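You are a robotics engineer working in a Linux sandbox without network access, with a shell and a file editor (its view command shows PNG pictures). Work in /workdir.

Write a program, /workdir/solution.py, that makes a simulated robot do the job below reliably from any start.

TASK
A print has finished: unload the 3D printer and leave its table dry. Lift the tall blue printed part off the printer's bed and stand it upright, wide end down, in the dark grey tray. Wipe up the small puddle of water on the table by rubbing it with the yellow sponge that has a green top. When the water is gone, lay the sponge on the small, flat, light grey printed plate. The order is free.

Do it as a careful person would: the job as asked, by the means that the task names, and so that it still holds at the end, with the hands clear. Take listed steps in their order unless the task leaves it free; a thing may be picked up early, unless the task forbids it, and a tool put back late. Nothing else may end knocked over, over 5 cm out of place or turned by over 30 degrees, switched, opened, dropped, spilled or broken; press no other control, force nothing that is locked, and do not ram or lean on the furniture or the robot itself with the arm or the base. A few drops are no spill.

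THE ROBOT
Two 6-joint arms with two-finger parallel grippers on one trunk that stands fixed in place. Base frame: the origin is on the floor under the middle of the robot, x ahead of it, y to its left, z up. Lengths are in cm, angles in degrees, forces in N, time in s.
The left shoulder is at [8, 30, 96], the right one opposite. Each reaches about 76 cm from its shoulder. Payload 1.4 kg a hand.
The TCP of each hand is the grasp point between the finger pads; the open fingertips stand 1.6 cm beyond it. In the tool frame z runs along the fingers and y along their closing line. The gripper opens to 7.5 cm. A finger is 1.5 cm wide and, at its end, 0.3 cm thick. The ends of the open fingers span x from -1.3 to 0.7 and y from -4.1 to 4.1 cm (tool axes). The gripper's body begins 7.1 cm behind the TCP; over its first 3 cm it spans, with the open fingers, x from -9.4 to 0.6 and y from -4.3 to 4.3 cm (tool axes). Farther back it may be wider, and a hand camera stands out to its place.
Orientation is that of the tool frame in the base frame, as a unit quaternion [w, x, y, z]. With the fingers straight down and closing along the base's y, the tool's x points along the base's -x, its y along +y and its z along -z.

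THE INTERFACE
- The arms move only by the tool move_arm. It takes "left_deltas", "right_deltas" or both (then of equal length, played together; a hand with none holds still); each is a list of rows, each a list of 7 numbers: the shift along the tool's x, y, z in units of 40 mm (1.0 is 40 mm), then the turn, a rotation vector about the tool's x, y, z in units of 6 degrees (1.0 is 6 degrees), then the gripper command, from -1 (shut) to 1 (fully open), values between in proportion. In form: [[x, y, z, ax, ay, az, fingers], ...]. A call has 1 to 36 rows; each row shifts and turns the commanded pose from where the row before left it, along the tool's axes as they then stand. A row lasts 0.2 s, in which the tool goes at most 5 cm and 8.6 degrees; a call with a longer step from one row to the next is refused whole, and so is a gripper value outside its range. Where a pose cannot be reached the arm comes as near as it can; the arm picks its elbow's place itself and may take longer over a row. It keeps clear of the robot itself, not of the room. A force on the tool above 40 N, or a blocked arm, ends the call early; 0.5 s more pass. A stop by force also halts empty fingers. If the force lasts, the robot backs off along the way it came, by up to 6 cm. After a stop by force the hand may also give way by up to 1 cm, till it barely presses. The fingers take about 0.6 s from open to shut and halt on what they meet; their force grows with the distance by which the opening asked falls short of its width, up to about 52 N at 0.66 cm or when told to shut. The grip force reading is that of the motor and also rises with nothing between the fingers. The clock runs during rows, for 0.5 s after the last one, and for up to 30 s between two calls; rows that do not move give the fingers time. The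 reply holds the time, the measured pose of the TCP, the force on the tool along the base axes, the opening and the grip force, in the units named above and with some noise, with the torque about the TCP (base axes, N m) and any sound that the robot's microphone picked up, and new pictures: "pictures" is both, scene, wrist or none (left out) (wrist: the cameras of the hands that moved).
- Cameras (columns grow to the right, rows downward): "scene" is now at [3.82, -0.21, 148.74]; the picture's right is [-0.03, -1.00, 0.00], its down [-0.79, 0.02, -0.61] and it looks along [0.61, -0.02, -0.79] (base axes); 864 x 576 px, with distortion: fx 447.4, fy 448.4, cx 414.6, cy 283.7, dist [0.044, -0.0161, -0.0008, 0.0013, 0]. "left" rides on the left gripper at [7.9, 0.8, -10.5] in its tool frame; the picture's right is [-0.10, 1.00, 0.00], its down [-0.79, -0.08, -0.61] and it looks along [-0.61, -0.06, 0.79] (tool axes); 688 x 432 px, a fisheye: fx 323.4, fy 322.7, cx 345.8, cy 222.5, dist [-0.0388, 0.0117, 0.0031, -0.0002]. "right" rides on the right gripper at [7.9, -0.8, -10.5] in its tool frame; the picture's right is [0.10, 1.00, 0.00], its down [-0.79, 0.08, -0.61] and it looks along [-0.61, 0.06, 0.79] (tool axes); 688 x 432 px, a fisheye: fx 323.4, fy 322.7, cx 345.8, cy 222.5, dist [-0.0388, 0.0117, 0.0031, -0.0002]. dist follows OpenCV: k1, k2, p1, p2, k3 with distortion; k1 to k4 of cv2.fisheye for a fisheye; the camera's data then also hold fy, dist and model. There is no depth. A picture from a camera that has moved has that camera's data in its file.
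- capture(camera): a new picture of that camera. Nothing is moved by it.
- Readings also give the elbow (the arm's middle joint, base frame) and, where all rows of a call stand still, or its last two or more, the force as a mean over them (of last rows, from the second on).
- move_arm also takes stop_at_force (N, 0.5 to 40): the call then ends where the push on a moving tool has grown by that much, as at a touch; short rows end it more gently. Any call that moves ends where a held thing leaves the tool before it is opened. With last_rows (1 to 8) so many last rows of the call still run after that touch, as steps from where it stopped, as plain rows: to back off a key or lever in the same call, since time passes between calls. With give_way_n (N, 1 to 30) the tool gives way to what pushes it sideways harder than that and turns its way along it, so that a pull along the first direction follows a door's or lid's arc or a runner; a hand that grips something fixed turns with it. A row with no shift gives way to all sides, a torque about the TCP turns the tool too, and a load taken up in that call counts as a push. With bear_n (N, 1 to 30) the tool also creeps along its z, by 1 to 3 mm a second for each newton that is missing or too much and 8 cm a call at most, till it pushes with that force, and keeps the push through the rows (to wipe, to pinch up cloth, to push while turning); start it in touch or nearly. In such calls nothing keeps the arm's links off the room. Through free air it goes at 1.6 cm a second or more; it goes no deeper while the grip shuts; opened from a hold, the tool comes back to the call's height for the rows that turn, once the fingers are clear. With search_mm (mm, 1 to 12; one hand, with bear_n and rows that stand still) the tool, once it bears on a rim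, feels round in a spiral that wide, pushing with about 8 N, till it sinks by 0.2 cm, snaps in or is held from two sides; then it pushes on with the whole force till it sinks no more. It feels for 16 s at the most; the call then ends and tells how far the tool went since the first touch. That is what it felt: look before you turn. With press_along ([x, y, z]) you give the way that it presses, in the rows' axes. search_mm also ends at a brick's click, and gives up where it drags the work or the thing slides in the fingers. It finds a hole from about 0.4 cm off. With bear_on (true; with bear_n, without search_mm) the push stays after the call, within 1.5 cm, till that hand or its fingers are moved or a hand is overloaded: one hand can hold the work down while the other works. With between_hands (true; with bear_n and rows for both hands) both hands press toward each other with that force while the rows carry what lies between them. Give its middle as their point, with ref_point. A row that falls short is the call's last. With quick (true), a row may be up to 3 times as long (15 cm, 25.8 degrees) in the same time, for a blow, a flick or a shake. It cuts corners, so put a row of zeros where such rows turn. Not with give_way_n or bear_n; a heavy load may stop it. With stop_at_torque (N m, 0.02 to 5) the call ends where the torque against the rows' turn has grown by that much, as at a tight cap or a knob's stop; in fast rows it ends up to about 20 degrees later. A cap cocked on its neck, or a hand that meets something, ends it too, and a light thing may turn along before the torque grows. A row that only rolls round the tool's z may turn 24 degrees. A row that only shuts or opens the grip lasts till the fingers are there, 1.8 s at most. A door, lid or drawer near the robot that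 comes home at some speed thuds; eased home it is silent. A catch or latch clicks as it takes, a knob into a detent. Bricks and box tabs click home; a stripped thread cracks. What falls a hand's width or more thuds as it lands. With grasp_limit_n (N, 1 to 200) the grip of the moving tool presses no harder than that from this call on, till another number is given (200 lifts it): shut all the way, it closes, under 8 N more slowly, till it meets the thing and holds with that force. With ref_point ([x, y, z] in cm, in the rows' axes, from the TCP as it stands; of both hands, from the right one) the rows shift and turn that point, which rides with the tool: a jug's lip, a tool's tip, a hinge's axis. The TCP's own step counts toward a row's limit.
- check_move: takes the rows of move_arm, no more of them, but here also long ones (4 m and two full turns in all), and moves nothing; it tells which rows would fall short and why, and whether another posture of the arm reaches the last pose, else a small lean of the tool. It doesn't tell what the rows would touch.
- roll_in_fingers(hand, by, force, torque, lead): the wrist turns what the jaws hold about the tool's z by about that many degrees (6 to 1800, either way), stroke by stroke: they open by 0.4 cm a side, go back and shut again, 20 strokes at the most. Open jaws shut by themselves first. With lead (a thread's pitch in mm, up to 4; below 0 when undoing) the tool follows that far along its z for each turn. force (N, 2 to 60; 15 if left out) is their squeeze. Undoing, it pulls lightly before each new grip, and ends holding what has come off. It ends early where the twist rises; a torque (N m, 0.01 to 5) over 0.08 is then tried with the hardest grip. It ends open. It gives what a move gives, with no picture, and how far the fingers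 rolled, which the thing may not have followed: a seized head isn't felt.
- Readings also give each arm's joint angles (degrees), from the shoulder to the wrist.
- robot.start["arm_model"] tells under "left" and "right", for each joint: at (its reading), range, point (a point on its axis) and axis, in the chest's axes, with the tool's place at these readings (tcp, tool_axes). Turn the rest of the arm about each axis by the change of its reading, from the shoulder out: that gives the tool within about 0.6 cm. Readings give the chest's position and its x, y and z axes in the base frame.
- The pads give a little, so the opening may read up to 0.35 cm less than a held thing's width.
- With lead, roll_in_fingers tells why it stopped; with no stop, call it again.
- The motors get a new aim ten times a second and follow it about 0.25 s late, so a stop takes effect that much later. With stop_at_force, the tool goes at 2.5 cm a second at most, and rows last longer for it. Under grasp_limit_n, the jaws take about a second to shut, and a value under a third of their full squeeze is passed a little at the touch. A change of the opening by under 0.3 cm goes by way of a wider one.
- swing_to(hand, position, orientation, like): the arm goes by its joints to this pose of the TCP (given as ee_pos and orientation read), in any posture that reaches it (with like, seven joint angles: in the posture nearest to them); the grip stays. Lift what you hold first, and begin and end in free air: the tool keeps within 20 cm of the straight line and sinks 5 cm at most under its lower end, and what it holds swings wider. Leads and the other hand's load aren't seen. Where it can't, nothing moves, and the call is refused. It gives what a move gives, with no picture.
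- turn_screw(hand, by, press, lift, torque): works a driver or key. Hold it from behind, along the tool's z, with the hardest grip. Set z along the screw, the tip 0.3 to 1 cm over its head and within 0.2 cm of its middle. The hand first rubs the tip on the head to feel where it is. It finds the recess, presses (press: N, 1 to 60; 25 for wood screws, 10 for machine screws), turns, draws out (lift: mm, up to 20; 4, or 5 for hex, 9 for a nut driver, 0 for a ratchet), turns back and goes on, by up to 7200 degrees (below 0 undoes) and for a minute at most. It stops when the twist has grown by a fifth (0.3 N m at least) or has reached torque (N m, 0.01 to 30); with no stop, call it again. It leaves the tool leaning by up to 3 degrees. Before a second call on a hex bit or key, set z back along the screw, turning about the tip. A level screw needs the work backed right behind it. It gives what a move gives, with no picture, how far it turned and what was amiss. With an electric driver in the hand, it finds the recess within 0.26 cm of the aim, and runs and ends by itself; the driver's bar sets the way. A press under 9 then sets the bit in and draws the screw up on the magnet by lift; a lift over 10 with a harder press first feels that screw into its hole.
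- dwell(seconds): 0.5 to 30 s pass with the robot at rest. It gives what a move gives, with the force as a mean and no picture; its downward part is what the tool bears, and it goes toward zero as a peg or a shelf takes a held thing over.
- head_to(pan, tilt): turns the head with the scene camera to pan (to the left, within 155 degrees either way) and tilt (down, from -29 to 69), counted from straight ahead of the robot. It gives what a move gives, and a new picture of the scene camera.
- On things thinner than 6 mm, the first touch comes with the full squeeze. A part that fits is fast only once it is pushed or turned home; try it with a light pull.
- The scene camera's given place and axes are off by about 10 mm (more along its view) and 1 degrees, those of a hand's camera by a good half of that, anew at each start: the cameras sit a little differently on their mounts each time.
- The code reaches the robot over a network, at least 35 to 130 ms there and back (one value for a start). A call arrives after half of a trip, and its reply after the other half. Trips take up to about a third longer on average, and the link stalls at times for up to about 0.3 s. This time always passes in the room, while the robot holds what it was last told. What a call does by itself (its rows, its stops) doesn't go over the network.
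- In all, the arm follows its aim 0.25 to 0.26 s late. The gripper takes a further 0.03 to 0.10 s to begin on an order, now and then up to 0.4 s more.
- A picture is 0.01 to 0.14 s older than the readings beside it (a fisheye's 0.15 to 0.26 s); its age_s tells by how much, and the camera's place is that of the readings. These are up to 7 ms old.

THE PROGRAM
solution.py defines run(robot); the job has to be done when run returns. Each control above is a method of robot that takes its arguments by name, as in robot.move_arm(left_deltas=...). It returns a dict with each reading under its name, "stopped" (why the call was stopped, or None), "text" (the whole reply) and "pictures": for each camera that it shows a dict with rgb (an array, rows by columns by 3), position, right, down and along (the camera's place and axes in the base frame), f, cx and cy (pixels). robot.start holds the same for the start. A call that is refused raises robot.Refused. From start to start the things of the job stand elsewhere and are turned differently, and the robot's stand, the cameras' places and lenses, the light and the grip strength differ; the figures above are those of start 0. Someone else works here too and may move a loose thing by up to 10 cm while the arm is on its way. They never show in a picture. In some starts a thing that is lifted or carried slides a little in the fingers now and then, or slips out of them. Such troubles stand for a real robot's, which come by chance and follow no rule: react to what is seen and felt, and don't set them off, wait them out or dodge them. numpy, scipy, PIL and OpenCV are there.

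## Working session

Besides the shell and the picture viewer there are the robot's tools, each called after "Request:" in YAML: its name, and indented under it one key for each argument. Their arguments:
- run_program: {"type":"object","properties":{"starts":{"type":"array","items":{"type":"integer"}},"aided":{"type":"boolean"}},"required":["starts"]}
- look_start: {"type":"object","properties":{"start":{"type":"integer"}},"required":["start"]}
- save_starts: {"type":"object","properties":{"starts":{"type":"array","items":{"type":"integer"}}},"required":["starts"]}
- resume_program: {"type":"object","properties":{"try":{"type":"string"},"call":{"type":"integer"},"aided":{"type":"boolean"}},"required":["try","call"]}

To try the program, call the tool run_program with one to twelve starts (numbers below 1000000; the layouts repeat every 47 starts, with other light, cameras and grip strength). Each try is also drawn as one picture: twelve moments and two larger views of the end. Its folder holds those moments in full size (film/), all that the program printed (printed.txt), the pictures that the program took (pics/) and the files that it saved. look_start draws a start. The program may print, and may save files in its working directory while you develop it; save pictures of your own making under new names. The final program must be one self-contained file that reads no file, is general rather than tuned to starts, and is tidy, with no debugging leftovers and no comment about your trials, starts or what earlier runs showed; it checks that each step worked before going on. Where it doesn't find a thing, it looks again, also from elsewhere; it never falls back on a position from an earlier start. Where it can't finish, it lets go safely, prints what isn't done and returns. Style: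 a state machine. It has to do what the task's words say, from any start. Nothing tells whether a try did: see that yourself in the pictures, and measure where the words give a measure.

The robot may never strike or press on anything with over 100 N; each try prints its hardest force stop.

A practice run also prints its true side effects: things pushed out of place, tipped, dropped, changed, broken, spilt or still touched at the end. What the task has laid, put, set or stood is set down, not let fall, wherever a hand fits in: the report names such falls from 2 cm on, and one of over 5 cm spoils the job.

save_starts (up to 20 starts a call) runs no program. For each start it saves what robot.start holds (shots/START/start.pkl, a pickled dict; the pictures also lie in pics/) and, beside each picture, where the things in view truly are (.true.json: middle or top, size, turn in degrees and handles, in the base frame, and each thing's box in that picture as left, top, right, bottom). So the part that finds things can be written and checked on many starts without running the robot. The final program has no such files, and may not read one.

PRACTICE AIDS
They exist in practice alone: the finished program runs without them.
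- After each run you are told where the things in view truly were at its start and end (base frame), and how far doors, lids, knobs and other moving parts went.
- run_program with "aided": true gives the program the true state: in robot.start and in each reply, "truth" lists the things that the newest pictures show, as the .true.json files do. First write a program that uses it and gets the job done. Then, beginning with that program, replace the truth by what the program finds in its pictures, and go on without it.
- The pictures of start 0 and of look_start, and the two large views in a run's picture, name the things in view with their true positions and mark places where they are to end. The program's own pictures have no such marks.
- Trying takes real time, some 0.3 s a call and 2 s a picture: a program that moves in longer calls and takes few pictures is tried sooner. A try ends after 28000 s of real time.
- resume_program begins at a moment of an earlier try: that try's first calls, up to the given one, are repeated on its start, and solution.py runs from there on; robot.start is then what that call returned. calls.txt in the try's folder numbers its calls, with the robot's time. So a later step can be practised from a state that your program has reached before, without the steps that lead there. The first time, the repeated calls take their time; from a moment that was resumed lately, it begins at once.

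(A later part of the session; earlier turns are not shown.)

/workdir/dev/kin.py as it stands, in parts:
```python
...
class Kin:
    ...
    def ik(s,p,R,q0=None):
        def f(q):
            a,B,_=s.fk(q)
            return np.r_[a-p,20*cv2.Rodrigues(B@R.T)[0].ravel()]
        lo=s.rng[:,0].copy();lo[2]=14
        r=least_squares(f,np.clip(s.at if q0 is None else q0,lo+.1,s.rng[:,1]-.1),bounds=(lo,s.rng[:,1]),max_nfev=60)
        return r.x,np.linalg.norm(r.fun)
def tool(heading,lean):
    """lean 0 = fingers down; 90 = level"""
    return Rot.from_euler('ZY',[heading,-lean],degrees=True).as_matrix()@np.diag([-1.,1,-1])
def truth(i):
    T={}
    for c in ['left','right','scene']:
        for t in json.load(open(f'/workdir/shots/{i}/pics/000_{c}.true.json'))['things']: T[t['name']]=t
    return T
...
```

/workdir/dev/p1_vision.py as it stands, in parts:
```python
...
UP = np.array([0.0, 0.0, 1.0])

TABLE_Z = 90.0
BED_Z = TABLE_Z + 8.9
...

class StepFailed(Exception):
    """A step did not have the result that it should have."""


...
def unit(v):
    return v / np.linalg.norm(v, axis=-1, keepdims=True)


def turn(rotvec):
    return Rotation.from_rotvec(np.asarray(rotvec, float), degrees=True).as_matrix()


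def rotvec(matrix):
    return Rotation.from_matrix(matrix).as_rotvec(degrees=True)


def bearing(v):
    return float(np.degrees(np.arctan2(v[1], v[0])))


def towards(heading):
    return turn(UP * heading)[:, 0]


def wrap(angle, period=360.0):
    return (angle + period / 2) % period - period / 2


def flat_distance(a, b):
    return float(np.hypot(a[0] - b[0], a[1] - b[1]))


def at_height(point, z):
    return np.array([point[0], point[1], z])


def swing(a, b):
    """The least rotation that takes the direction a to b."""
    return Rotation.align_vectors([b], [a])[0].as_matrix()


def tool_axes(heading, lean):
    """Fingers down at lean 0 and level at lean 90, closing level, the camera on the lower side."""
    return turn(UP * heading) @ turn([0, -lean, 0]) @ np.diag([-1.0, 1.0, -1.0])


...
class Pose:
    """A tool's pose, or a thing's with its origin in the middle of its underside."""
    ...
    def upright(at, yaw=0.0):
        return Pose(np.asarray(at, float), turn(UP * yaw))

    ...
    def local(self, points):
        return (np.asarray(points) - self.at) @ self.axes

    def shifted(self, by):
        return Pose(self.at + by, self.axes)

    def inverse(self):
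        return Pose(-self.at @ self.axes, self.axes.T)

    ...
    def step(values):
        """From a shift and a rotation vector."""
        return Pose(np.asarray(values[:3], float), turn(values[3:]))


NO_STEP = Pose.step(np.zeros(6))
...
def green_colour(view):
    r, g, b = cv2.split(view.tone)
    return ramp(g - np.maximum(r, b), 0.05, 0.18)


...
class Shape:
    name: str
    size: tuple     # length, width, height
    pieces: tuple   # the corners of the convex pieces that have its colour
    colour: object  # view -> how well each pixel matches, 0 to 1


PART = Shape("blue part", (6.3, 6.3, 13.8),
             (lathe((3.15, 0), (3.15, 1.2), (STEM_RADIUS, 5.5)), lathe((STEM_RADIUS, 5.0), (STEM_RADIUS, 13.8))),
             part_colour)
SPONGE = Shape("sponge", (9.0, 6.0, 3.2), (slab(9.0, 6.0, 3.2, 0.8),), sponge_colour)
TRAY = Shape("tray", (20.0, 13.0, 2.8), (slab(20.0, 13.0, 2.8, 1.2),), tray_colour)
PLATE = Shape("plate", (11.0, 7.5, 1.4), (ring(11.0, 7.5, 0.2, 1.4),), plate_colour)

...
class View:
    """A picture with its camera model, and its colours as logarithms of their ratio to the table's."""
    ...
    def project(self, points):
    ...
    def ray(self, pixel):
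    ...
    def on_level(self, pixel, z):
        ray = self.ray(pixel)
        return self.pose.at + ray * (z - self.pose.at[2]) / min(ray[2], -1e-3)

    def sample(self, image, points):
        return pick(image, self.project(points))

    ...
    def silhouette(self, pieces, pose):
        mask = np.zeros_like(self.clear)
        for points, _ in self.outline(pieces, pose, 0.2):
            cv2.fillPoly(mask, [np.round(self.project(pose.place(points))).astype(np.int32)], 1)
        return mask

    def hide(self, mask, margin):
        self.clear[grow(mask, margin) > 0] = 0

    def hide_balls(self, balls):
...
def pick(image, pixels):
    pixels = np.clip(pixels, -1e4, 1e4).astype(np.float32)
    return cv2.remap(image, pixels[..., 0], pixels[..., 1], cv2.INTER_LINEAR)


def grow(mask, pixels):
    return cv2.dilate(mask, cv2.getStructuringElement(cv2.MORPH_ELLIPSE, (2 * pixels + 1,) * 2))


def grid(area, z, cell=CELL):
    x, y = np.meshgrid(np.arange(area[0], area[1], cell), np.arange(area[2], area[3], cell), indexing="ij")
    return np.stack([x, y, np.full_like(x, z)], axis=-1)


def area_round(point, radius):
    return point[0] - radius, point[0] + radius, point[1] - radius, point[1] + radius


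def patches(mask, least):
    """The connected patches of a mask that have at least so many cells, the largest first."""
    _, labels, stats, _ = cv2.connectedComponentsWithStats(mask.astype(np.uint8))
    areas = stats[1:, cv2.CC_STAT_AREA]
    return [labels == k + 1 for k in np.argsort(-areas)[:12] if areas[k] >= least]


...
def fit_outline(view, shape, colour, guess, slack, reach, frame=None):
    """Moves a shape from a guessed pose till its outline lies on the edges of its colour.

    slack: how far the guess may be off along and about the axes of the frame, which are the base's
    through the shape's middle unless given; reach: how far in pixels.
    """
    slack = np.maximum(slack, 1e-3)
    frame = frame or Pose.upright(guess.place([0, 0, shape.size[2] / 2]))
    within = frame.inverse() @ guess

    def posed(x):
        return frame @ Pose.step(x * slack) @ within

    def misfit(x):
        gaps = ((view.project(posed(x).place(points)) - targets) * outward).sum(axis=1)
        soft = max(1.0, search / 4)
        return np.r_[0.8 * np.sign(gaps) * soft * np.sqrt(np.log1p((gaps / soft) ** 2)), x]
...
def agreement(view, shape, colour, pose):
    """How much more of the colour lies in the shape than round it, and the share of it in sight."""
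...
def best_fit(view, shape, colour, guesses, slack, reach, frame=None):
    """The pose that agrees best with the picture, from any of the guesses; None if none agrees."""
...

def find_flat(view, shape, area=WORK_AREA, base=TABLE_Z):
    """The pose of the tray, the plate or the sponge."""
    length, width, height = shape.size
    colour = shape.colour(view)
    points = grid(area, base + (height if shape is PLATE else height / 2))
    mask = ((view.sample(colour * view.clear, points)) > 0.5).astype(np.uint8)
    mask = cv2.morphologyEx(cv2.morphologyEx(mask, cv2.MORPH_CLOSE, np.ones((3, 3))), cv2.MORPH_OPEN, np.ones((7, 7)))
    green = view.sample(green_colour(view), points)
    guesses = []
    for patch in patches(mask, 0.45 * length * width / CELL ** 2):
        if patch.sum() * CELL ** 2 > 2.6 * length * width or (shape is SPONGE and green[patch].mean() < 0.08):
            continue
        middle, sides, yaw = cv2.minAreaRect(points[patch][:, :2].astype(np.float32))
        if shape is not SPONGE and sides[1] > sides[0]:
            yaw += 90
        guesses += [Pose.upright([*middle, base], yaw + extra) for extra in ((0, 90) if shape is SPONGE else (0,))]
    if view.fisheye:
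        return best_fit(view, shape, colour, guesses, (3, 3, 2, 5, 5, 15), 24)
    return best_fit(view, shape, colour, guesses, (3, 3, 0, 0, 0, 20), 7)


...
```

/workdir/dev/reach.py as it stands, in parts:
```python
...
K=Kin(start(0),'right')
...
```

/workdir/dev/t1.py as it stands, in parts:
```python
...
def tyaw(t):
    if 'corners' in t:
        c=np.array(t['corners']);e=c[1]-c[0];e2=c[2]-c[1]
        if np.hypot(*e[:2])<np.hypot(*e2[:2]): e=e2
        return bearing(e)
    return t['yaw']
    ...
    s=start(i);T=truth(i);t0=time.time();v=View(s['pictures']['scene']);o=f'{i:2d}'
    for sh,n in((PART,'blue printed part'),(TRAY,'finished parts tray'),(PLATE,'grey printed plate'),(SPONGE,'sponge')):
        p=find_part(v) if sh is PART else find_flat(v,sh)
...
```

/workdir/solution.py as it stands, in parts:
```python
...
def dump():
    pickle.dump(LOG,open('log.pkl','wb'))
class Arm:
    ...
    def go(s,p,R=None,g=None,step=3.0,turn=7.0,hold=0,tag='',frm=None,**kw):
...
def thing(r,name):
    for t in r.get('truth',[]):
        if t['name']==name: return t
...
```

View /workdir/dev/z.jpg

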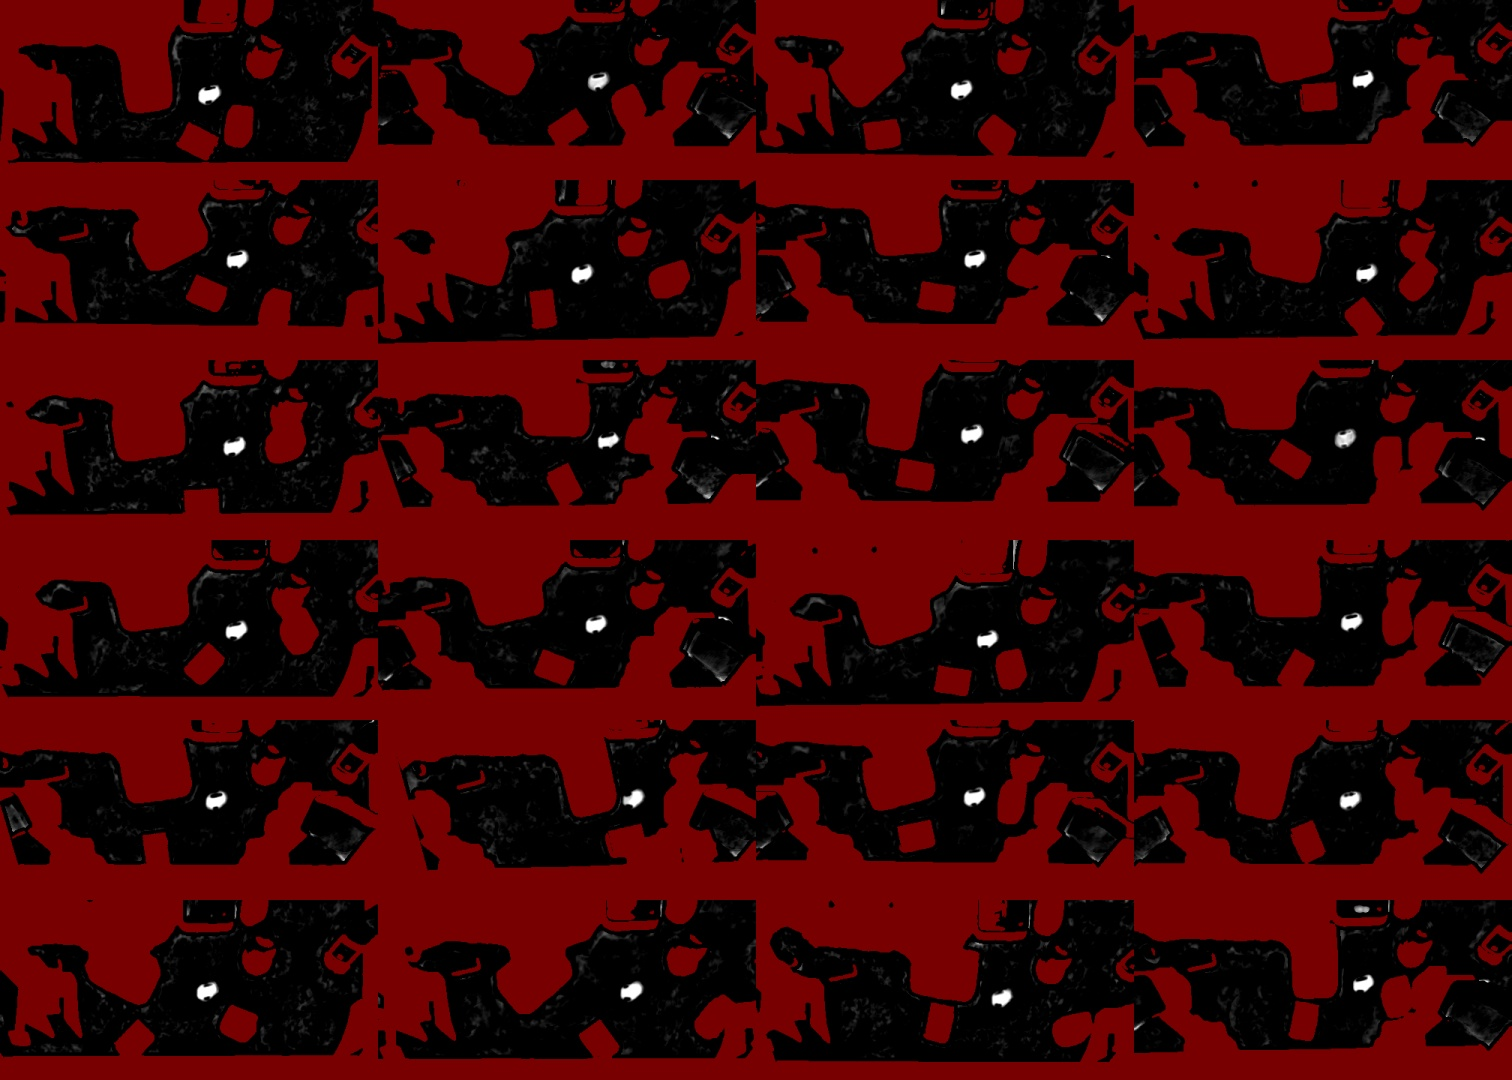

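```bash
cd /workdir/dev; python3 - <<'EOF'
s=open('p1_vision.py').read()
a=s.index('def find_flat(');
s=s[:a]+'''def find_flat(view, shape, area=WORK_AREA, base=TABLE_Z, expected=None):
    """The pose of the tray, the plate or the sponge."""
    length, width, height = shape.size
    colour = shape.colour(view)
    points = grid(area, base + (height if shape is PLATE else height / 2))
    mask = ((view.sample(colour * view.clear, points)) > 0.5).astype(np.uint8)
    mask = opened(closed(mask, 3), 7)
    green = view.sample(green_colour(view), points)
    guesses = [expected] if expected else []
    for patch in patches(mask, 0.45 * length * width / CELL ** 2):
        if patch.sum() * CELL ** 2 > 2.6 * length * width or (shape is SPONGE and green[patch].mean() < 0.08):
            continue
        middle, sides, yaw = cv2.minAreaRect(points[patch][:, :2].astype(np.float32))
        if sides[1] > sides[0]:
            yaw += 90
        guesses += [Pose.upright([*middle, base], yaw + extra) for extra in (0, 90)]
    if view.fisheye:
        return best_fit(view, shape, colour, guesses, (3, 3, 2, 5, 5, 15), 24)
    return best_fit(view, shape, colour, guesses, (3, 3, 0, 0, 0, 20), 7)


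def find_part(view):
    """The pose of the blue part in the head camera's picture; beyond the free table it stands on the bed."""
    colour = PART.colour(view)
    guesses = []
    for patch in patches(closed((colour > 0.5) * view.clear, 3), 200):
        middle = np.argwhere(patch)[:, ::-1].mean(axis=0)
        base = BED_Z if view.on_level(middle, TABLE_Z + PART_MIDDLE)[0] > FREE_TABLE_END else TABLE_Z
        guesses.append(Pose.upright(at_height(view.on_level(middle, base + PART_MIDDLE), base)))
    guesses = [guess for guess in guesses if within(WORK_AREA, guess.at)]
    return best_fit(view, PART, colour, guesses, (3, 3, 0, 0, 0, 0), 6)


def measure_part(view, expected):
    """The pose of the standing part in a hand camera's picture, which shows it upside down."""
    colour = PART.colour(view)
    top = expected.place([0, 0, PART.size[2]])
    distance = np.linalg.norm(top - view.pose.at)
    guesses = [expected]
    for patch in patches(opened(colour > 0.5, 7), 1500)[:2]:
        rows, columns = np.nonzero(patch)
        end = [columns[rows > rows.max() - 15].mean(), rows.max() - 0.5 * view.focal[0] * STEM_RADIUS / distance]
        guesses.append(expected.shifted(view.pose.at + distance * view.ray(end) - top))
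    return best_fit(view, PART, colour, guesses, (3, 3, 3, 5, 5, 0), 24)


def camera_correction(view, tool, lightness):
    """How far a hand camera sits from its given place, as the open fingertips show."""
    dark = opened(lightness < -0.6, 2)
    tips = tool.place([FINGERTIP, FINGERTIP * [1, -1, 1]])
    found = []
    for column, row in view.project(tips).astype(int):
        top, left = row - 60, column - 50
        fingers = [p for p in patches(dark[top:row + 70, left:column + 50], 200) if p[-1].any()]
        if not fingers or fingers[0][0].any():
            return None
        rows, columns = np.nonzero(fingers[0])
        found.append([left + columns[rows <= rows.min() + 2].mean() - 0.5, top + rows.min() - 1.0])
    fit = least_squares(lambda shift: (view.project(tips - view.pose.axes @ shift) - found).ravel(), np.zeros(3))
    return Pose(fit.x, np.eye(3)) if np.abs(fit.fun).max() < 3 and np.linalg.norm(fit.x) < 2.5 else None


class TableMap:
    """The table from above, as the head camera sees it: where it is free, and where it looks wet."""

    def __init__(self, view, things):
        self.points = grid(WORK_AREA, TABLE_Z)
        self.seen = view.sample(view.clear, self.points) > 0
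        light, blue = view.sample(view.lightness, self.points), view.sample(view.blueness, self.points)
        plain = self.seen & (np.abs(light) < 0.45) & (np.abs(blue) < 0.12)

        def excess(values):
            values = cv2.GaussianBlur(values, (0, 0), 1.3)
            coded = np.where(plain, np.clip(128 + 250 * values, 0, 255), 128).astype(np.uint8)
            return values - (cv2.medianBlur(coded, 49) - 128.0) / 250

        light, blue = excess(light), excess(blue)
        taken = opened(~plain | (light < -0.22) | (blue < -0.04) | (blue > 0.09), 2)
        for shape, pose in things.items():
            taken |= view.sample(view.silhouette(shape.pieces, pose), self.points)
        free = (patches(grow(taken, 5) == 0, 1) or [np.zeros_like(plain)])[0]
        self.room = cv2.distanceTransform(grow(free.astype(np.uint8), 5), cv2.DIST_L2, 5) * CELL
        self.wetness = np.minimum(-light / 0.08, blue / 0.035) * free

    def at(self, image, points):
        cells = (np.asarray(points)[..., :2] - self.points[0, 0, :2]) / CELL
        return pick(image.astype(np.float32), cells.reshape(1, -1, 2)[..., ::-1])[0]

    def water(self, least, near=None):
        """The points of the largest wet patch of at least that area, if there is one."""
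        wet = self.wetness > 0.45
        if near is not None:
            wet &= np.linalg.norm(self.points - near, axis=-1) < WIPE_RADIUS
        found = patches(opened(closed(wet, 5), 3), least / CELL ** 2)
        return self.points[found[0]] if found else None
'''
s=s.replace('''def grid(area''','''def opened(mask, size):
    return cv2.morphologyEx(mask.astype(np.uint8), cv2.MORPH_OPEN, np.ones((size, size)))


def closed(mask, size):
    return cv2.morphologyEx(mask.astype(np.uint8), cv2.MORPH_CLOSE, np.ones((size, size)))


def within(area, point):
    return area[0] < point[0] < area[1] and area[2] < point[1] < area[3]


def grid(area''')
s=s.replace("within = frame.inverse() @ guess","held = frame.inverse() @ guess").replace("Pose.step(x * slack) @ within","Pose.step(x * slack) @ held")
a=s.index('TABLE_Z = 90.0');b=s.index('class StepFailed')
s=s[:a]+'''# The workplace
TABLE_Z = 90.0
BED_Z = TABLE_Z + 8.9
WORK_AREA = (24.0, 88.0, -68.0, 58.0)   # x from, x to, y from, y to
FREE_TABLE_END = 79.0                   # x beyond which machines stand
CELL = 0.25                             # grid of the views from above
TRAY_FLOOR = 0.4
STEM_RADIUS = 1.55
PART_MIDDLE = 5.3                       # height of the middle of the part's outline

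# The robot; points are in tool axes
UPPER_ARM, FOREARM, WRIST_LINK = 26.4, 25.2, 7.4
WRIST = np.array([-4.4, 0.0, -16.6])
FINGERTIP = np.array([0.7, 3.9, 1.6])   # of the open hand
HAND_CAMERA = np.array([7.9, 0.0, -11.0])
HAND_CAMERA_RADIUS = 1.9
FULL_OPENING = 7.5
ROW_TIME, ROW_SHIFT, ROW_TURN, ROWS_PER_CALL = 0.2, 4.0, 6.0, 36
HEAD_ANGLES = ((0, 47), (-22, 52), (22, 42), (0, 62))

# The job
FAST, STEADY, SLOW = 16.0, 9.0, 4.0     # cm/s
TRAVEL_Z = TABLE_Z + 13.0
PART_GRIP_HEIGHT = 11.2
SPONGE_GRIP_HEIGHT = 2.7
PART_GRIP_FORCE, SPONGE_GRIP_FORCE = 200, 12
PUDDLE_AREA, DROP_AREA = 9.0, 0.8       # least wet areas in cm2, before and after wiping
WIPE_RADIUS = 11.0
ATTEMPTS = 5


'''+s[b:]
open('p1_vision.py','w').write(s)
EOF
cat > p2_robot.py <<'EOF'


# ---------------------------------------------------------------- the robot

class Arm:
    """Moves are made from the measured pose, because the soft joints rest a little off their aim."""

    def __init__(self, robot, side):
        self.robot, self.side = robot, side
        self.outward = 1 if side == "left" else -1
        self.root = np.array([6.0, 30.0 * self.outward, 96.0])
        self.opening = FULL_OPENING
        self.camera_correction = NO_STEP
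        self.read(robot.start)

    def read(self, reply):
        w, x, y, z = reply[f"{self.side}_orientation"]
        self.pose = Pose(np.array(reply[f"{self.side}_ee_pos"], float), Rotation.from_quat([x, y, z, w]).as_matrix())
        self.width = reply[f"{self.side}_width"]
        self.elbow = np.array(reply[f"{self.side}_elbow"], float)

    @property
    def heading(self):
        return bearing(self.pose.axes[:, 1]) - 90

    @property
    def holding(self):
        return self.opening == 0 and self.width > 1.2

    def heading_to(self, point):
        return bearing(point - self.root)

    def links(self, pose):
        """The way out along the arm's plane, the shoulder, the forearm's end and the wrist."""
        wrist = pose.place(WRIST)
        out = towards(self.heading_to(wrist))
        link = unit(out * (pose.axes[:, 2] @ out) + UP * pose.axes[2, 2])
        return out, self.root + 2 * out, wrist - WRIST_LINK * link, wrist

    def leeway(self, pose):
        """How far a pose lies inside the arm's limits, with five degrees of a joint counted as 1 cm."""
        out, shoulder, end, wrist = self.links(pose)
        span = np.linalg.norm(end - shoulder)
        rise, link_rise = (bearing([v @ out, v[2]]) for v in (end - shoulder, wrist - end))
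        droop = np.degrees(np.arccos(np.clip((FOREARM ** 2 + span ** 2 - UPPER_ARM ** 2) / (2 * FOREARM * span), -1, 1)))
        bend = wrap(rise - droop - link_rise)
        roll = np.degrees(np.arccos(np.clip(pose.axes[:, 0] @ np.cross(np.cross(UP, out), unit(wrist - end)), -1, 1)))
        return min(UPPER_ARM + FOREARM - span, span - 14, (bend + 74) / 5, (101 - bend) / 5, (110 - roll) / 5)

    def balls(self):
        """Balls that cover the arm up to the fingers."""
        _, shoulder, end, wrist = self.links(self.pose)
        palm = self.pose.place([[-4.4, y, -10.0] for y in (-4.5, 0.0, 4.5)])
        middles = [*palm, *np.linspace(palm[1], wrist, 3), *np.linspace(wrist, end, 3),
                   *np.linspace(end, self.elbow, 9), *np.linspace(self.elbow, shoulder, 9)]
        return [(middle, 5.0) for middle in middles] + [(self.pose.place(HAND_CAMERA), 3.0)]

    def fingers(self):
        """The two fingers as convex pieces in tool axes."""
        return [np.array([[x, side * (self.width / 2 + y), z]
                          for back, thickness, z in ((-1.3, 0.35, 1.6), (-9.4, 2.7, -7.0))
                          for x in (back, 0.7) for y in (0, thickness)]) for side in (-1, 1)]

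    def play(self, steps, **options):
        grip = 2 * self.opening / FULL_OPENING - 1
        rows = [[*map(float, step[:3] / ROW_SHIFT), *map(float, step[3:] / ROW_TURN), grip] for step in steps]
        for first in range(0, len(rows), ROWS_PER_CALL):
            reply = self.robot.move_arm(**{f"{self.side}_deltas": rows[first:first + ROWS_PER_CALL]}, **options)
            self.read(reply)
            if reply["stopped"]:
                raise StepFailed(f"the {self.side} arm stopped: {reply['stopped']}")
        return reply

    def move(self, *poses, speed=FAST):
        steps = []
        for here, there in zip((self.pose, *poses), poses):
            shift, spin = there.at - here.at, rotvec(here.axes.T @ there.axes)
            count = int(max(np.linalg.norm(shift), np.linalg.norm(spin) / 2.2) / (speed * ROW_TIME)) + 1
            steps += [np.r_[shift @ here.axes @ turn(spin * k / count), spin] / count for k in range(count)]
        self.play(steps)

    def shift(self, *ways, speed=STEADY):
        self.move(*(self.pose.shifted(by) for by in np.cumsum(ways, axis=0)), speed=speed)

    def reach(self, pose, speed=STEADY, tolerance=0.35):
        """Moves to a pose and takes out what the joints' sag leaves."""
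        self.move(pose, speed=speed)
        for _ in range(3):
            if np.linalg.norm(pose.at - self.pose.at) < tolerance:
                break
            self.move(pose, speed=SLOW)
        if np.linalg.norm(pose.at - self.pose.at) > tolerance + 1.5:
            raise StepFailed(f"the {self.side} hand did not get to its place")

    def rise_to(self, z):
        if self.pose.at[2] < z - 1:
            self.shift(UP * (z - self.pose.at[2]))

    def go_aside(self, x, y, heading, lean):
        """To a place at travelling height on the arm's own side."""
        place = Pose(np.array([x, y * self.outward, TRAVEL_Z]), tool_axes(heading * self.outward, lean))
        if np.linalg.norm(place.at - self.pose.at) > 4:
            self.rise_to(TRAVEL_Z - 1)
            self.move(place)

    def touch_down(self, expected_z):
        """Sinks in short steps till the hand stays behind them; returns how far above expected_z that is."""
        heights = [self.pose.at[2]]
        while len(heights) < 20 and heights[-1] > expected_z - 2.5:
            self.shift(-0.6 * UP, speed=SLOW)
            heights.append(self.pose.at[2])
            steps = 2 if heights[-1] < expected_z + 1.0 else 4
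            if len(heights) > steps and heights[-1 - steps] - heights[-1] < 0.27 * steps:
                return heights[-1] - expected_z
        raise StepFailed(f"the {self.side} hand felt nothing to set its load on")

    def shut(self, force):
        self.opening = 0
        self.play(np.zeros((8, 6)), grasp_limit_n=force)

    def open(self, opening=FULL_OPENING):
        self.opening = min(opening, FULL_OPENING)
        self.play(np.zeros((4, 6)))

    def let_go(self):
        """Opens by stages, so that the thing settles between the fingers."""
        self.open(self.width + 1.0)
        self.open()

    def look(self):
        view = View(self.play(np.zeros((1, 6)), pictures="wrist")["pictures"][self.side], self.camera_correction)
        view.hide(view.silhouette(self.fingers(), self.pose), 3)
        return view

    def calibrate(self):
        """Finds the hand camera's true place from the fingertips, seen against the light table."""
        lightness = -np.inf
        for count, (x, y) in enumerate(((30, 30), (29, 40), (33, 22), (36, 36), (30, 48))):
            self.go_aside(x, y, 0, 12)
            view = self.look()
            lightness = np.maximum(lightness, view.lightness)
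            correction = camera_correction(view, self.pose, lightness) if count else None
            if correction:
                self.camera_correction = correction
                return


class Head:
    """The head camera. Its given pose is corrected by things that a hand has measured as well."""

    def __init__(self, robot, arms):
        self.robot, self.arms = robot, arms
        self.sightings = {}
        self.correction = NO_STEP

    def look(self, angles=HEAD_ANGLES[0]):
        reply = self.robot.head_to(pan=angles[0], tilt=angles[1])
        view = View(reply["pictures"]["scene"], self.correction)
        for arm in self.arms:
            arm.read(reply)
            view.hide_balls(arm.balls())
            view.hide(view.silhouette(arm.fingers(), arm.pose), 6)
        return view

    def learn(self, shape, view, seen, measured):
        """Turns and shifts the camera so that what it has seen lies where the hand has measured it."""
        middle = [0, 0, shape.size[2] / 2]
        self.sightings[shape] = unit(view.pose.local(seen.place(middle))), view.given.local(measured.place(middle))

        def misfit(x):
            gaps = [np.cross(ray, Pose.step(x).local(point)) / 0.4 for ray, point in self.sightings.values()]
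            return np.r_[np.ravel(gaps), x / [0.8, 0.8, 1.2, 0.8, 0.8, 0.8]]

        self.correction = Pose.step(least_squares(misfit, np.zeros(6)).x)
        view.pose = view.given @ self.correction
EOF
cat > p3_job.py <<'EOF'


# ---------------------------------------------------------------- choosing poses

def choose(candidates, merit):
    return max(candidates, key=merit)


def lean_of(up):
    """The tool's lean at which this direction in tool axes points up."""
    return float(np.degrees(np.arctan2(-up[0], -up[2])))


def hand_pose(held, at, heading, lean):
    """The tool's pose that brings the middle of a held thing's underside to a point."""
    axes = tool_axes(heading, lean)
    return Pose(at - axes @ held.at, axes)


def rests_on(thing, support, shape, margin):
    offset = np.abs(support.local(thing.at)[:2])
    return bool(np.all(offset < np.array(shape.size[:2]) / 2 - margin)) and thing.tilt < 20


def plan_part_grip(arm, part):
    """The steepest grip on the stem that the arm reaches: a steep hand keeps its camera high."""
    point = part.place([0, 0, PART_GRIP_HEIGHT])
    heading = arm.heading_to(point)
    grips = [Pose(point - short * towards(heading), tool_axes(heading, lean))
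             for lean in range(72, 101) for short in (0.0, 0.4)]
    return choose(grips, lambda grip: min(arm.leeway(grip), 0.7) - 0.03 * lean_of(grip.axes[2])
                  - 0.3 * flat_distance(grip.at, point))


def plan_lift(arm, rise):
    """A higher pose within reach, from which the part's foot swings out rather than back."""
    ahead, lean = towards(arm.heading), lean_of(arm.pose.axes[2])

    def lifted(back, pitch):
        return Pose(arm.pose.at + rise * UP - back * ahead, turn(np.cross(ahead, UP) * pitch) @ arm.pose.axes)

    return lifted(*choose(product(np.arange(0, 2.1, 0.3), (0, 2, 4) if lean > 80 else (0,)),
                          lambda c: min(arm.leeway(lifted(*c)), 0.6) - 0.1 * c[0] - 0.02 * c[1]))


def plan_set_down(arm, held, things):
    """A pose that stands the part in the tray while the low hand camera clears the rim and the table."""
    tray = things[TRAY]
    edges = np.vstack([pose.place(shape.edges()) for shape, pose in things.items() if shape is not PART])

    def setting(along, twist, tip):
        spot = tray.place([along, 0, TRAY_FLOOR + PART.size[0] / 2 * np.sin(np.radians(tip))])
        return hand_pose(held, spot, arm.heading_to(spot) + twist, lean_of(held.axes[:, 2]) - tip)

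    def merit(choice):
        along, twist, tip = choice
        pose = setting(*choice)
        camera = pose.place(HAND_CAMERA)
        gap = min(np.linalg.norm(edges - camera, axis=1).min(), camera[2] - TABLE_Z) - HAND_CAMERA_RADIUS
        nearer = (tray.axes[0, 0] * along) <= 0
        return (min(gap, 1.8) + 2 * min(arm.leeway(pose), 1.0) - 0.06 * tip - 0.003 * abs(twist)
                - (0.07 if nearer else 0.3) * abs(along))

    return setting(*choose(product((0, -1.5, 1.5, -3, 3), range(-30, 31, 10), range(0, 13, 3)), merit))


def plan_sponge_grip(arm, sponge, goals):
    """A grip across the sponge, leaning as far as it takes to reach the places where it has to go."""
    point = sponge.place([0, 0, SPONGE_GRIP_HEIGHT])

    def gripping(lean, flip, skew):
        return Pose(point, tool_axes(sponge.yaw + flip + skew, lean))

    def merit(choice):
        lean, _, skew = choice
        grip = gripping(*choice)
        poses = [grip, grip.shifted(-8 * grip.axes[:, 2])]
        poses += [Pose(at_height(goal, TABLE_Z + 7), tool_axes(arm.heading_to(goal), lean)) for goal in goals]
        return min(*map(arm.leeway, poses), 2.0) - 0.04 * abs(lean - 32) - 0.12 * abs(skew)

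    return gripping(*choose(product(range(24, 47, 2), (0, 180), (0, -8, 8, -16, 16)), merit))


def plan_wipe(arm, held, table, water):
    """The hand's path: down on the dry table beside the water, across it, then to and fro."""
    middle, lean = water.mean(axis=0), lean_of(held.axes[:, 2])
    footprint = SPONGE.edges(1.5) * [1, 1, 0]

    def room(at, heading):
        return min(table.at(table.room, Pose.upright(at, heading).place(footprint)).min(),
                   arm.leeway(hand_pose(held, at, heading, lean)))

    def beside(heading, side):
        way = towards(heading + side)
        return middle + way * (((water - middle) @ way).max() + (footprint @ towards(side)).max() + 1.0)

    def merit(choice):
        twist, side = choice
        heading = arm.heading_to(middle) + twist
        rooms = [room(at, heading) for at in np.linspace(beside(heading, side), middle, 3)]
        return min(*rooms, 2.5) - 0.01 * abs(twist) + 0.3 * abs(np.sin(np.radians(side)))

    twist, side = choose(product((0, -15, 15, -30, 30), range(0, 360, 45)), merit)
    heading = arm.heading_to(middle) + twist
    strokes = [-5.0 * towards(side)] + [np.array([x, y, 0]) for x in (0, -2.2, 2.2, 0) for y in (-4.8, 4.8)]
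    path = [beside(heading, side)]
    for stroke in strokes:
        ends = [middle + share * turn(UP * heading) @ stroke for share in (1.0, 0.8, 0.6, 0.4)]
        path.append(next((end for end in ends if room(end, heading) > 0.3), middle))
    return [hand_pose(held, at, heading, lean) for at in path]


def plan_lay(arm, held, plate):
    """A pose that lays the sponge on the plate, as nearly along it as the arm allows."""
    spot = plate.place([0, 0, PLATE.size[2]])

    def laying(skew):
        return hand_pose(held, spot, plate.yaw + skew, lean_of(held.axes[:, 2]))

    def merit(skew):
        pose = laying(skew)
        return min(arm.leeway(pose), arm.leeway(pose.shifted(4 * UP)), 1.5) - 0.02 * abs(wrap(skew, 180))

    return laying(choose(range(-180, 180, 6), merit))


# ---------------------------------------------------------------- the job

class State(Enum):
    PREPARE = auto()
    SURVEY = auto()
    GRASP_PART = auto()
    LIFT_PART = auto()
    SET_PART = auto()
    GRASP_SPONGE = auto()
    CHECK_WATER = auto()
    WIPE = auto()
    LAY_SPONGE = auto()
    RECOVER = auto()
    FINISHED = auto()


class Job:
    """Each state has a method of its name, which returns the next state or raises StepFailed."""

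    def __init__(self, robot):
        self.robot = robot
        self.left, self.right = self.arms = Arm(robot, "left"), Arm(robot, "right")
        self.head = Head(robot, self.arms)
        self.visits = Counter()
        self.things = {}        # shape -> pose, as last seen
        self.held = None        # the pose in tool axes of what is being carried
        self.view = None        # the last picture of the whole table, and its map
        self.table = None
        self.puddle = None      # where the water was first seen
        self.water = None       # the points that were wet at the last look
        self.undone = ["nothing has been done"]

    def run(self):
        state = State.PREPARE
        while state is not State.FINISHED:
            self.visits[state] += 1
            try:
                state = getattr(self, state.name.lower())()
            except (StepFailed, self.robot.Refused) as trouble:
                print(f"{state.name} failed: {trouble}")
                state = State.RECOVER if self.visits[State.RECOVER] < 5 * ATTEMPTS else State.FINISHED
        print("Not done: " + "; ".join(self.undone) + "." if self.undone else "The job is done.")

    def may_try(self, state):
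        return self.visits[state] < ATTEMPTS

    # -------- seeing

    def look_round(self, wanted):
        """Finds the things and the water; turns the head to look again while something wanted is missing."""
        self.things = {}
        for angles in HEAD_ANGLES:
            view = self.head.look(angles)
            found = self.find_things(view)
            table = TableMap(view, found)
            self.things = {**found, **self.things}
            if angles == HEAD_ANGLES[0] or self.puddle is None:
                self.view, self.table = view, table
                self.water = table.water(PUDDLE_AREA) if self.puddle is None else table.water(DROP_AREA, self.puddle)
            if self.puddle is None and self.water is not None:
                self.puddle = self.water.mean(axis=0)
            if self.puddle is not None and all(shape in self.things for shape in wanted):
                return

    def find_things(self, view):
        found = {PART: find_part(view), SPONGE: None if self.right.holding else find_flat(view, SPONGE)}
        for shape, pose in found.items():
            if pose:
                view.hide(view.silhouette(shape.pieces, pose), 2)
        found.update({TRAY: find_flat(view, TRAY), PLATE: find_flat(view, PLATE)})
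        return {shape: pose for shape, pose in found.items() if pose}

    def feel_and_see(self, arm, shape):
        """Checks that the thing is still in the hand, and measures how it lies there."""
        if not arm.holding:
            raise StepFailed(f"the {shape.name} is not in the hand")
        view = arm.look()
        slack = (1.5, 0.2, 0.5, 2, 12, 2) if shape is PART else (1.0, 0.3, 1.0, 4, 8, 4)
        pose = best_fit(view, shape, shape.colour(view), [arm.pose @ self.held], slack, 24, arm.pose)
        if pose:
            self.held = arm.pose.inverse() @ pose
        return view

    # -------- states

    def prepare(self):
        for arm in self.arms:
            arm.calibrate()
        return State.SURVEY

    def survey(self):
        """With the hands out of the way, sees what is left to do."""
        for arm in self.arms:
            arm.go_aside(21, 56, 60, 20)
        self.look_round((PART, TRAY, SPONGE, PLATE))
        part, tray, sponge, plate = (self.things.get(shape) for shape in (PART, TRAY, SPONGE, PLATE))
        standing = part and tray and part.at[2] < BED_Z - 4 and rests_on(part, tray, TRAY, 2.5)
        laid = sponge and plate and rests_on(sponge, plate, PLATE, 1.5)
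        checks = {"the blue part does not stand in the tray": standing,
                  "the water was not found": self.puddle is not None,
                  "the table is still wet": self.water is None,
                  "the sponge does not lie on the plate": laid}
        self.undone = [fault for fault, good in checks.items() if not good]
        if not standing and part and tray and self.may_try(State.GRASP_PART):
            return State.GRASP_PART
        to_wipe = self.water is not None and self.may_try(State.WIPE)
        if sponge and (to_wipe or (plate and not laid)) and self.may_try(State.GRASP_SPONGE):
            return State.GRASP_SPONGE
        return State.FINISHED

    def grasp_part(self):
        """Closes in on the stem by stages, measuring it anew at each."""
        arm, part = self.left, self.things[PART]
        arm.go_aside(34, 33, 0, 40)
        distances = [17.0, 8.0, 0.0]
        for _ in range(8):
            grip = plan_part_grip(arm, part)
            arm.reach(grip.shifted(-distances[0] * towards(arm.heading_to(grip.at))),
                      *((FAST, 1.5) if distances[0] > 10 else (SLOW, 0.4)))
            seen = measure_part(arm.look(), part)
            if not seen:
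                raise StepFailed("the hand camera does not see the blue part")
            point = seen.place([0, 0, PART_GRIP_HEIGHT])
            error = np.linalg.norm(point - part.place([0, 0, PART_GRIP_HEIGHT]))
            part = Pose.upright(point - PART_GRIP_HEIGHT * UP)
            if error < 0.7 + distances[0] / 4:
                distances.pop(0)
            if not distances:
                arm.shut(PART_GRIP_FORCE)
                self.held = arm.pose.inverse() @ seen
                self.things[PART] = seen
                return State.LIFT_PART
        raise StepFailed("the hand did not get round the blue part")

    def lift_part(self):
        """Lifts the part clear of the bed's clips before drawing it out of the printer."""
        arm = self.left
        self.feel_and_see(arm, PART)
        start = (arm.pose @ self.held).at[2]
        for rise in (5.0, 1.5, 1.5):
            arm.move(plan_lift(arm, rise), speed=SLOW)
            self.feel_and_see(arm, PART)
            if (arm.pose @ self.held).at[2] > start + 2.8:
                if start > BED_Z - 4:
                    arm.shift(-14 * towards(arm.heading))
                return State.SET_PART
        raise StepFailed("the blue part did not come up")

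    def set_part(self):
        """Carries the part low till it hangs over the tray as that lies now, and lowers it till it stands."""
        arm = self.left
        for _ in range(5):
            self.feel_and_see(arm, PART)
            self.see_tray()
            goal = plan_set_down(arm, self.held, self.things)
            above = goal.shifted(5.0 * UP)
            if np.linalg.norm(above.at - arm.pose.at) < 2.5:
                break
            if arm.pose.at[2] > above.at[2] + 3:
                arm.shift(UP * (above.at[2] + 1 - arm.pose.at[2]))
            arm.reach(above, tolerance=1.0)
        else:
            raise StepFailed("the part did not get over the tray")
        arm.reach(goal.shifted(3.8 * UP), SLOW, 0.5)
        if arm.touch_down(goal.at[2]) > 2.0:
            arm.shift(6 * UP)
            raise StepFailed("the part came to rest above the tray's floor")
        arm.let_go()
        arm.shift(3 * UP - 3 * towards(arm.heading), 3 * UP - 8 * towards(arm.heading))
        arm.go_aside(34, 33, 0, 40)
        return State.SURVEY

    def see_tray(self):
        """Finds the tray relative to the part in the hand."""
        part = self.left.pose @ self.held
        for angles in HEAD_ANGLES:
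            view = self.head.look(angles)
            seen = best_fit(view, PART, PART.colour(view), [part], (3, 3, 0, 3, 3, 0), 18)
            if seen:
                self.head.learn(PART, view, seen, part)
            view.hide(view.silhouette(PART.pieces, part), 3)
            tray = find_flat(view, TRAY, expected=self.things[TRAY])
            if tray:
                self.things[TRAY] = tray
                return
            self.left.shift(8 * towards(self.left.heading + 135))
            part = self.left.pose @ self.held
        raise StepFailed("the tray is not in sight")

    def grasp_sponge(self):
        """Closes in on the sponge by stages, measuring it anew at each."""
        arm, sponge = self.right, self.things[SPONGE]
        goals = [self.things[PLATE].at] if PLATE in self.things else []
        if self.water is not None:
            goals.append(self.puddle + 2 * towards(arm.heading_to(self.puddle)))
        distances = [12.0, 6.0]
        for _ in range(6):
            grip = plan_sponge_grip(arm, sponge, goals)
            arm.reach(grip.shifted(-distances[0] * grip.axes[:, 2]), *((FAST, 1.5) if distances[0] > 10 else (SLOW, 0.5)))
            seen = find_flat(arm.look(), SPONGE, area_round(sponge.at, 18), sponge.at[2], sponge)
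            if not seen:
                raise StepFailed("the hand camera does not see the sponge")
            if flat_distance(seen.at, sponge.at) < distances[0] / 3:
                distances.pop(0)
            sponge = Pose.upright(seen.at, seen.yaw)
            if not distances:
                break
        else:
            raise StepFailed("the hand did not get over the sponge")
        if flat_distance(sponge.at, self.things[SPONGE].at) < 3.0 and self.visits[State.GRASP_SPONGE] == 1:
            self.head.learn(SPONGE, self.view, self.things[SPONGE], at_table(sponge))
        arm.reach(plan_sponge_grip(arm, sponge, goals), SLOW)
        self.held = arm.pose.inverse() @ sponge
        arm.shut(SPONGE_GRIP_FORCE)
        arm.shift(6 * UP)
        self.feel_and_see(arm, SPONGE)
        return State.CHECK_WATER

    def check_water(self):
        arm = self.right
        arm.go_aside(32, 40, 15, lean_of(self.held.axes[:, 2]))
        self.feel_and_see(arm, SPONGE)
        self.look_round((PLATE,))
        if self.water is not None and self.may_try(State.WIPE):
            return State.WIPE
        return State.LAY_SPONGE

    def wipe(self):
        arm = self.right
        path = plan_wipe(arm, self.held, self.table, self.water)
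        arm.move(Pose(at_height(path[0].at, TRAVEL_Z - 1), path[0].axes))
        arm.reach(path[0].shifted(2.5 * UP), tolerance=0.6)
        arm.touch_down(path[0].at[2])
        arm.shift(*np.diff([pose.at for pose in path], axis=0), speed=6.0)
        arm.shift(8 * UP)
        return State.CHECK_WATER

    def lay_sponge(self):
        """Measures the plate with the hand camera, past the sponge, and lowers the sponge on to it."""
        arm, plate = self.right, self.things.get(PLATE)
        if not plate:
            raise StepFailed("the plate is not in sight")
        for _ in range(4):
            goal = plan_lay(arm, self.held, plate)
            arm.reach(goal.shifted(8 * UP - 4 * goal.axes[:, 1] @ turn(90 * UP)), FAST, 1.5)
            view = self.feel_and_see(arm, SPONGE)
            view.hide(view.silhouette(SPONGE.pieces, arm.pose @ self.held), 8)
            seen = find_flat(view, PLATE, area_round(plate.at, 18), expected=plate)
            if not seen:
                raise StepFailed("the hand camera does not see the plate")
            moved = flat_distance(seen.at, plate.at) > 3.5
            plate = Pose.upright(seen.at, seen.yaw)
            if not moved:
                break
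        goal = plan_lay(arm, self.held, plate)
        arm.reach(goal.shifted(2.5 * UP), tolerance=0.5)
        arm.touch_down(goal.at[2])
        arm.let_go()
        arm.shift(-8 * arm.pose.axes[:, 2])
        return State.SURVEY

    def recover(self):
        """Takes up the work again with what is still in a hand; clears an empty hand away."""
        if self.left.holding and self.may_try(State.SET_PART):
            return State.SET_PART
        if self.right.holding and self.may_try(State.LAY_SPONGE):
            return State.CHECK_WATER
        for arm in self.arms:
            if arm.pose.at[0] > 26:
                arm.open()
                arm.shift(2 * UP - 8 * arm.pose.axes[:, 2])
                arm.go_aside(34, 33, 0, 40)
        return State.SURVEY


def at_table(pose):
    return Pose(at_height(pose.at, TABLE_Z), pose.axes)


def run(robot):
    Job(robot).run()
EOF
python3 - <<'EOF'
s=open('/workdir/dev/p1_vision.py').read()
s=s.replace('''    colour: object  # view -> how well each pixel matches, 0 to 1
''','''    colour: object  # view -> how well each pixel matches, 0 to 1

    def edges(self, spacing=0.7):
        """Points along the upper edges of the box round it."""
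        length, width, height = self.size
        corners = np.array([[-1, -1], [1, -1], [1, 1], [-1, 1], [-1, -1]]) * [length / 2, width / 2]
        sides = [np.linspace(a, b, int(np.linalg.norm(b - a) / spacing) + 2) for a, b in zip(corners, corners[1:])]
        return np.insert(np.vstack(sides), 2, height, axis=1)
''')
open('/workdir/dev/p1_vision.py','w').write(s)
EOF
cat > harness.py <<'EOF'


# ======== development harness (not part of the final program)
import pickle as _pickle, time as _time, traceback as _tb
np.set_printoptions(precision=2, suppress=True, linewidth=200)
_LOG = []
_STATE = ['']
_TRUTH = {}
_NAMES = {"blue part": 'blue printed part', "tray": 'finished parts tray', "sponge": 'sponge', "plate": 'grey printed plate'}


class _Proxy:
    def __init__(s, robot):
        s._r = robot; s.start = robot.start; s.Refused = robot.Refused; s.n = 0
        _LOG.append(('start', robot.start))

    def __getattr__(s, name):
        f = getattr(s._r, name)

        def call(**kw):
            r = f(**kw); s.n += 1
            for t in r.get('truth') or []: _TRUTH[t['name']] = t
            q = dict(r); q['pictures'] = {c: {**p, 'rgb': cv2.imencode('.png', np.ascontiguousarray(p['rgb']))[1]} for c, p in (r.get('pictures') or {}).items()}
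            q['kw'] = kw; q['call'] = name
            _LOG.append((_STATE[0], q))
            side = 'left' if 'left_deltas' in kw else 'right' if 'right_deltas' in kw else None
            if side:
                w, x, y, z = r[side + '_orientation']; R = Rotation.from_quat([x, y, z, w]).as_matrix()
                d = np.array(kw[side + '_deltas'])
                print(f"  #{s.n} t={r['time']} {side[0]} n={len(d)} d={np.linalg.norm(d[:, :3].sum(0)) * 4:.1f} at={np.array(r[side + '_ee_pos'])} hd={bearing(R[:, 1]) - 90:.0f} lean={lean_of(R[2]):.1f} w={r[side + '_width']} F={r[side + '_wrist_force']} {'PIC' if q['pictures'] else ''} {r['stopped'] or ''}" + (' | ' + ' '.join(l for l in r['text'].split('\n') if 'sound' in l.lower() or 'heard' in l.lower()) if 'sound' in r['text'].lower() or 'heard' in r['text'].lower() else ''))
            else:
                print(f"  #{s.n} t={r.get('time')} {name} {kw}")
            return r
        return call


def _wrap():
    g = globals()
    bf = g['best_fit']

    def best_fit_logged(view, shape, colour, guesses, *a, **k):
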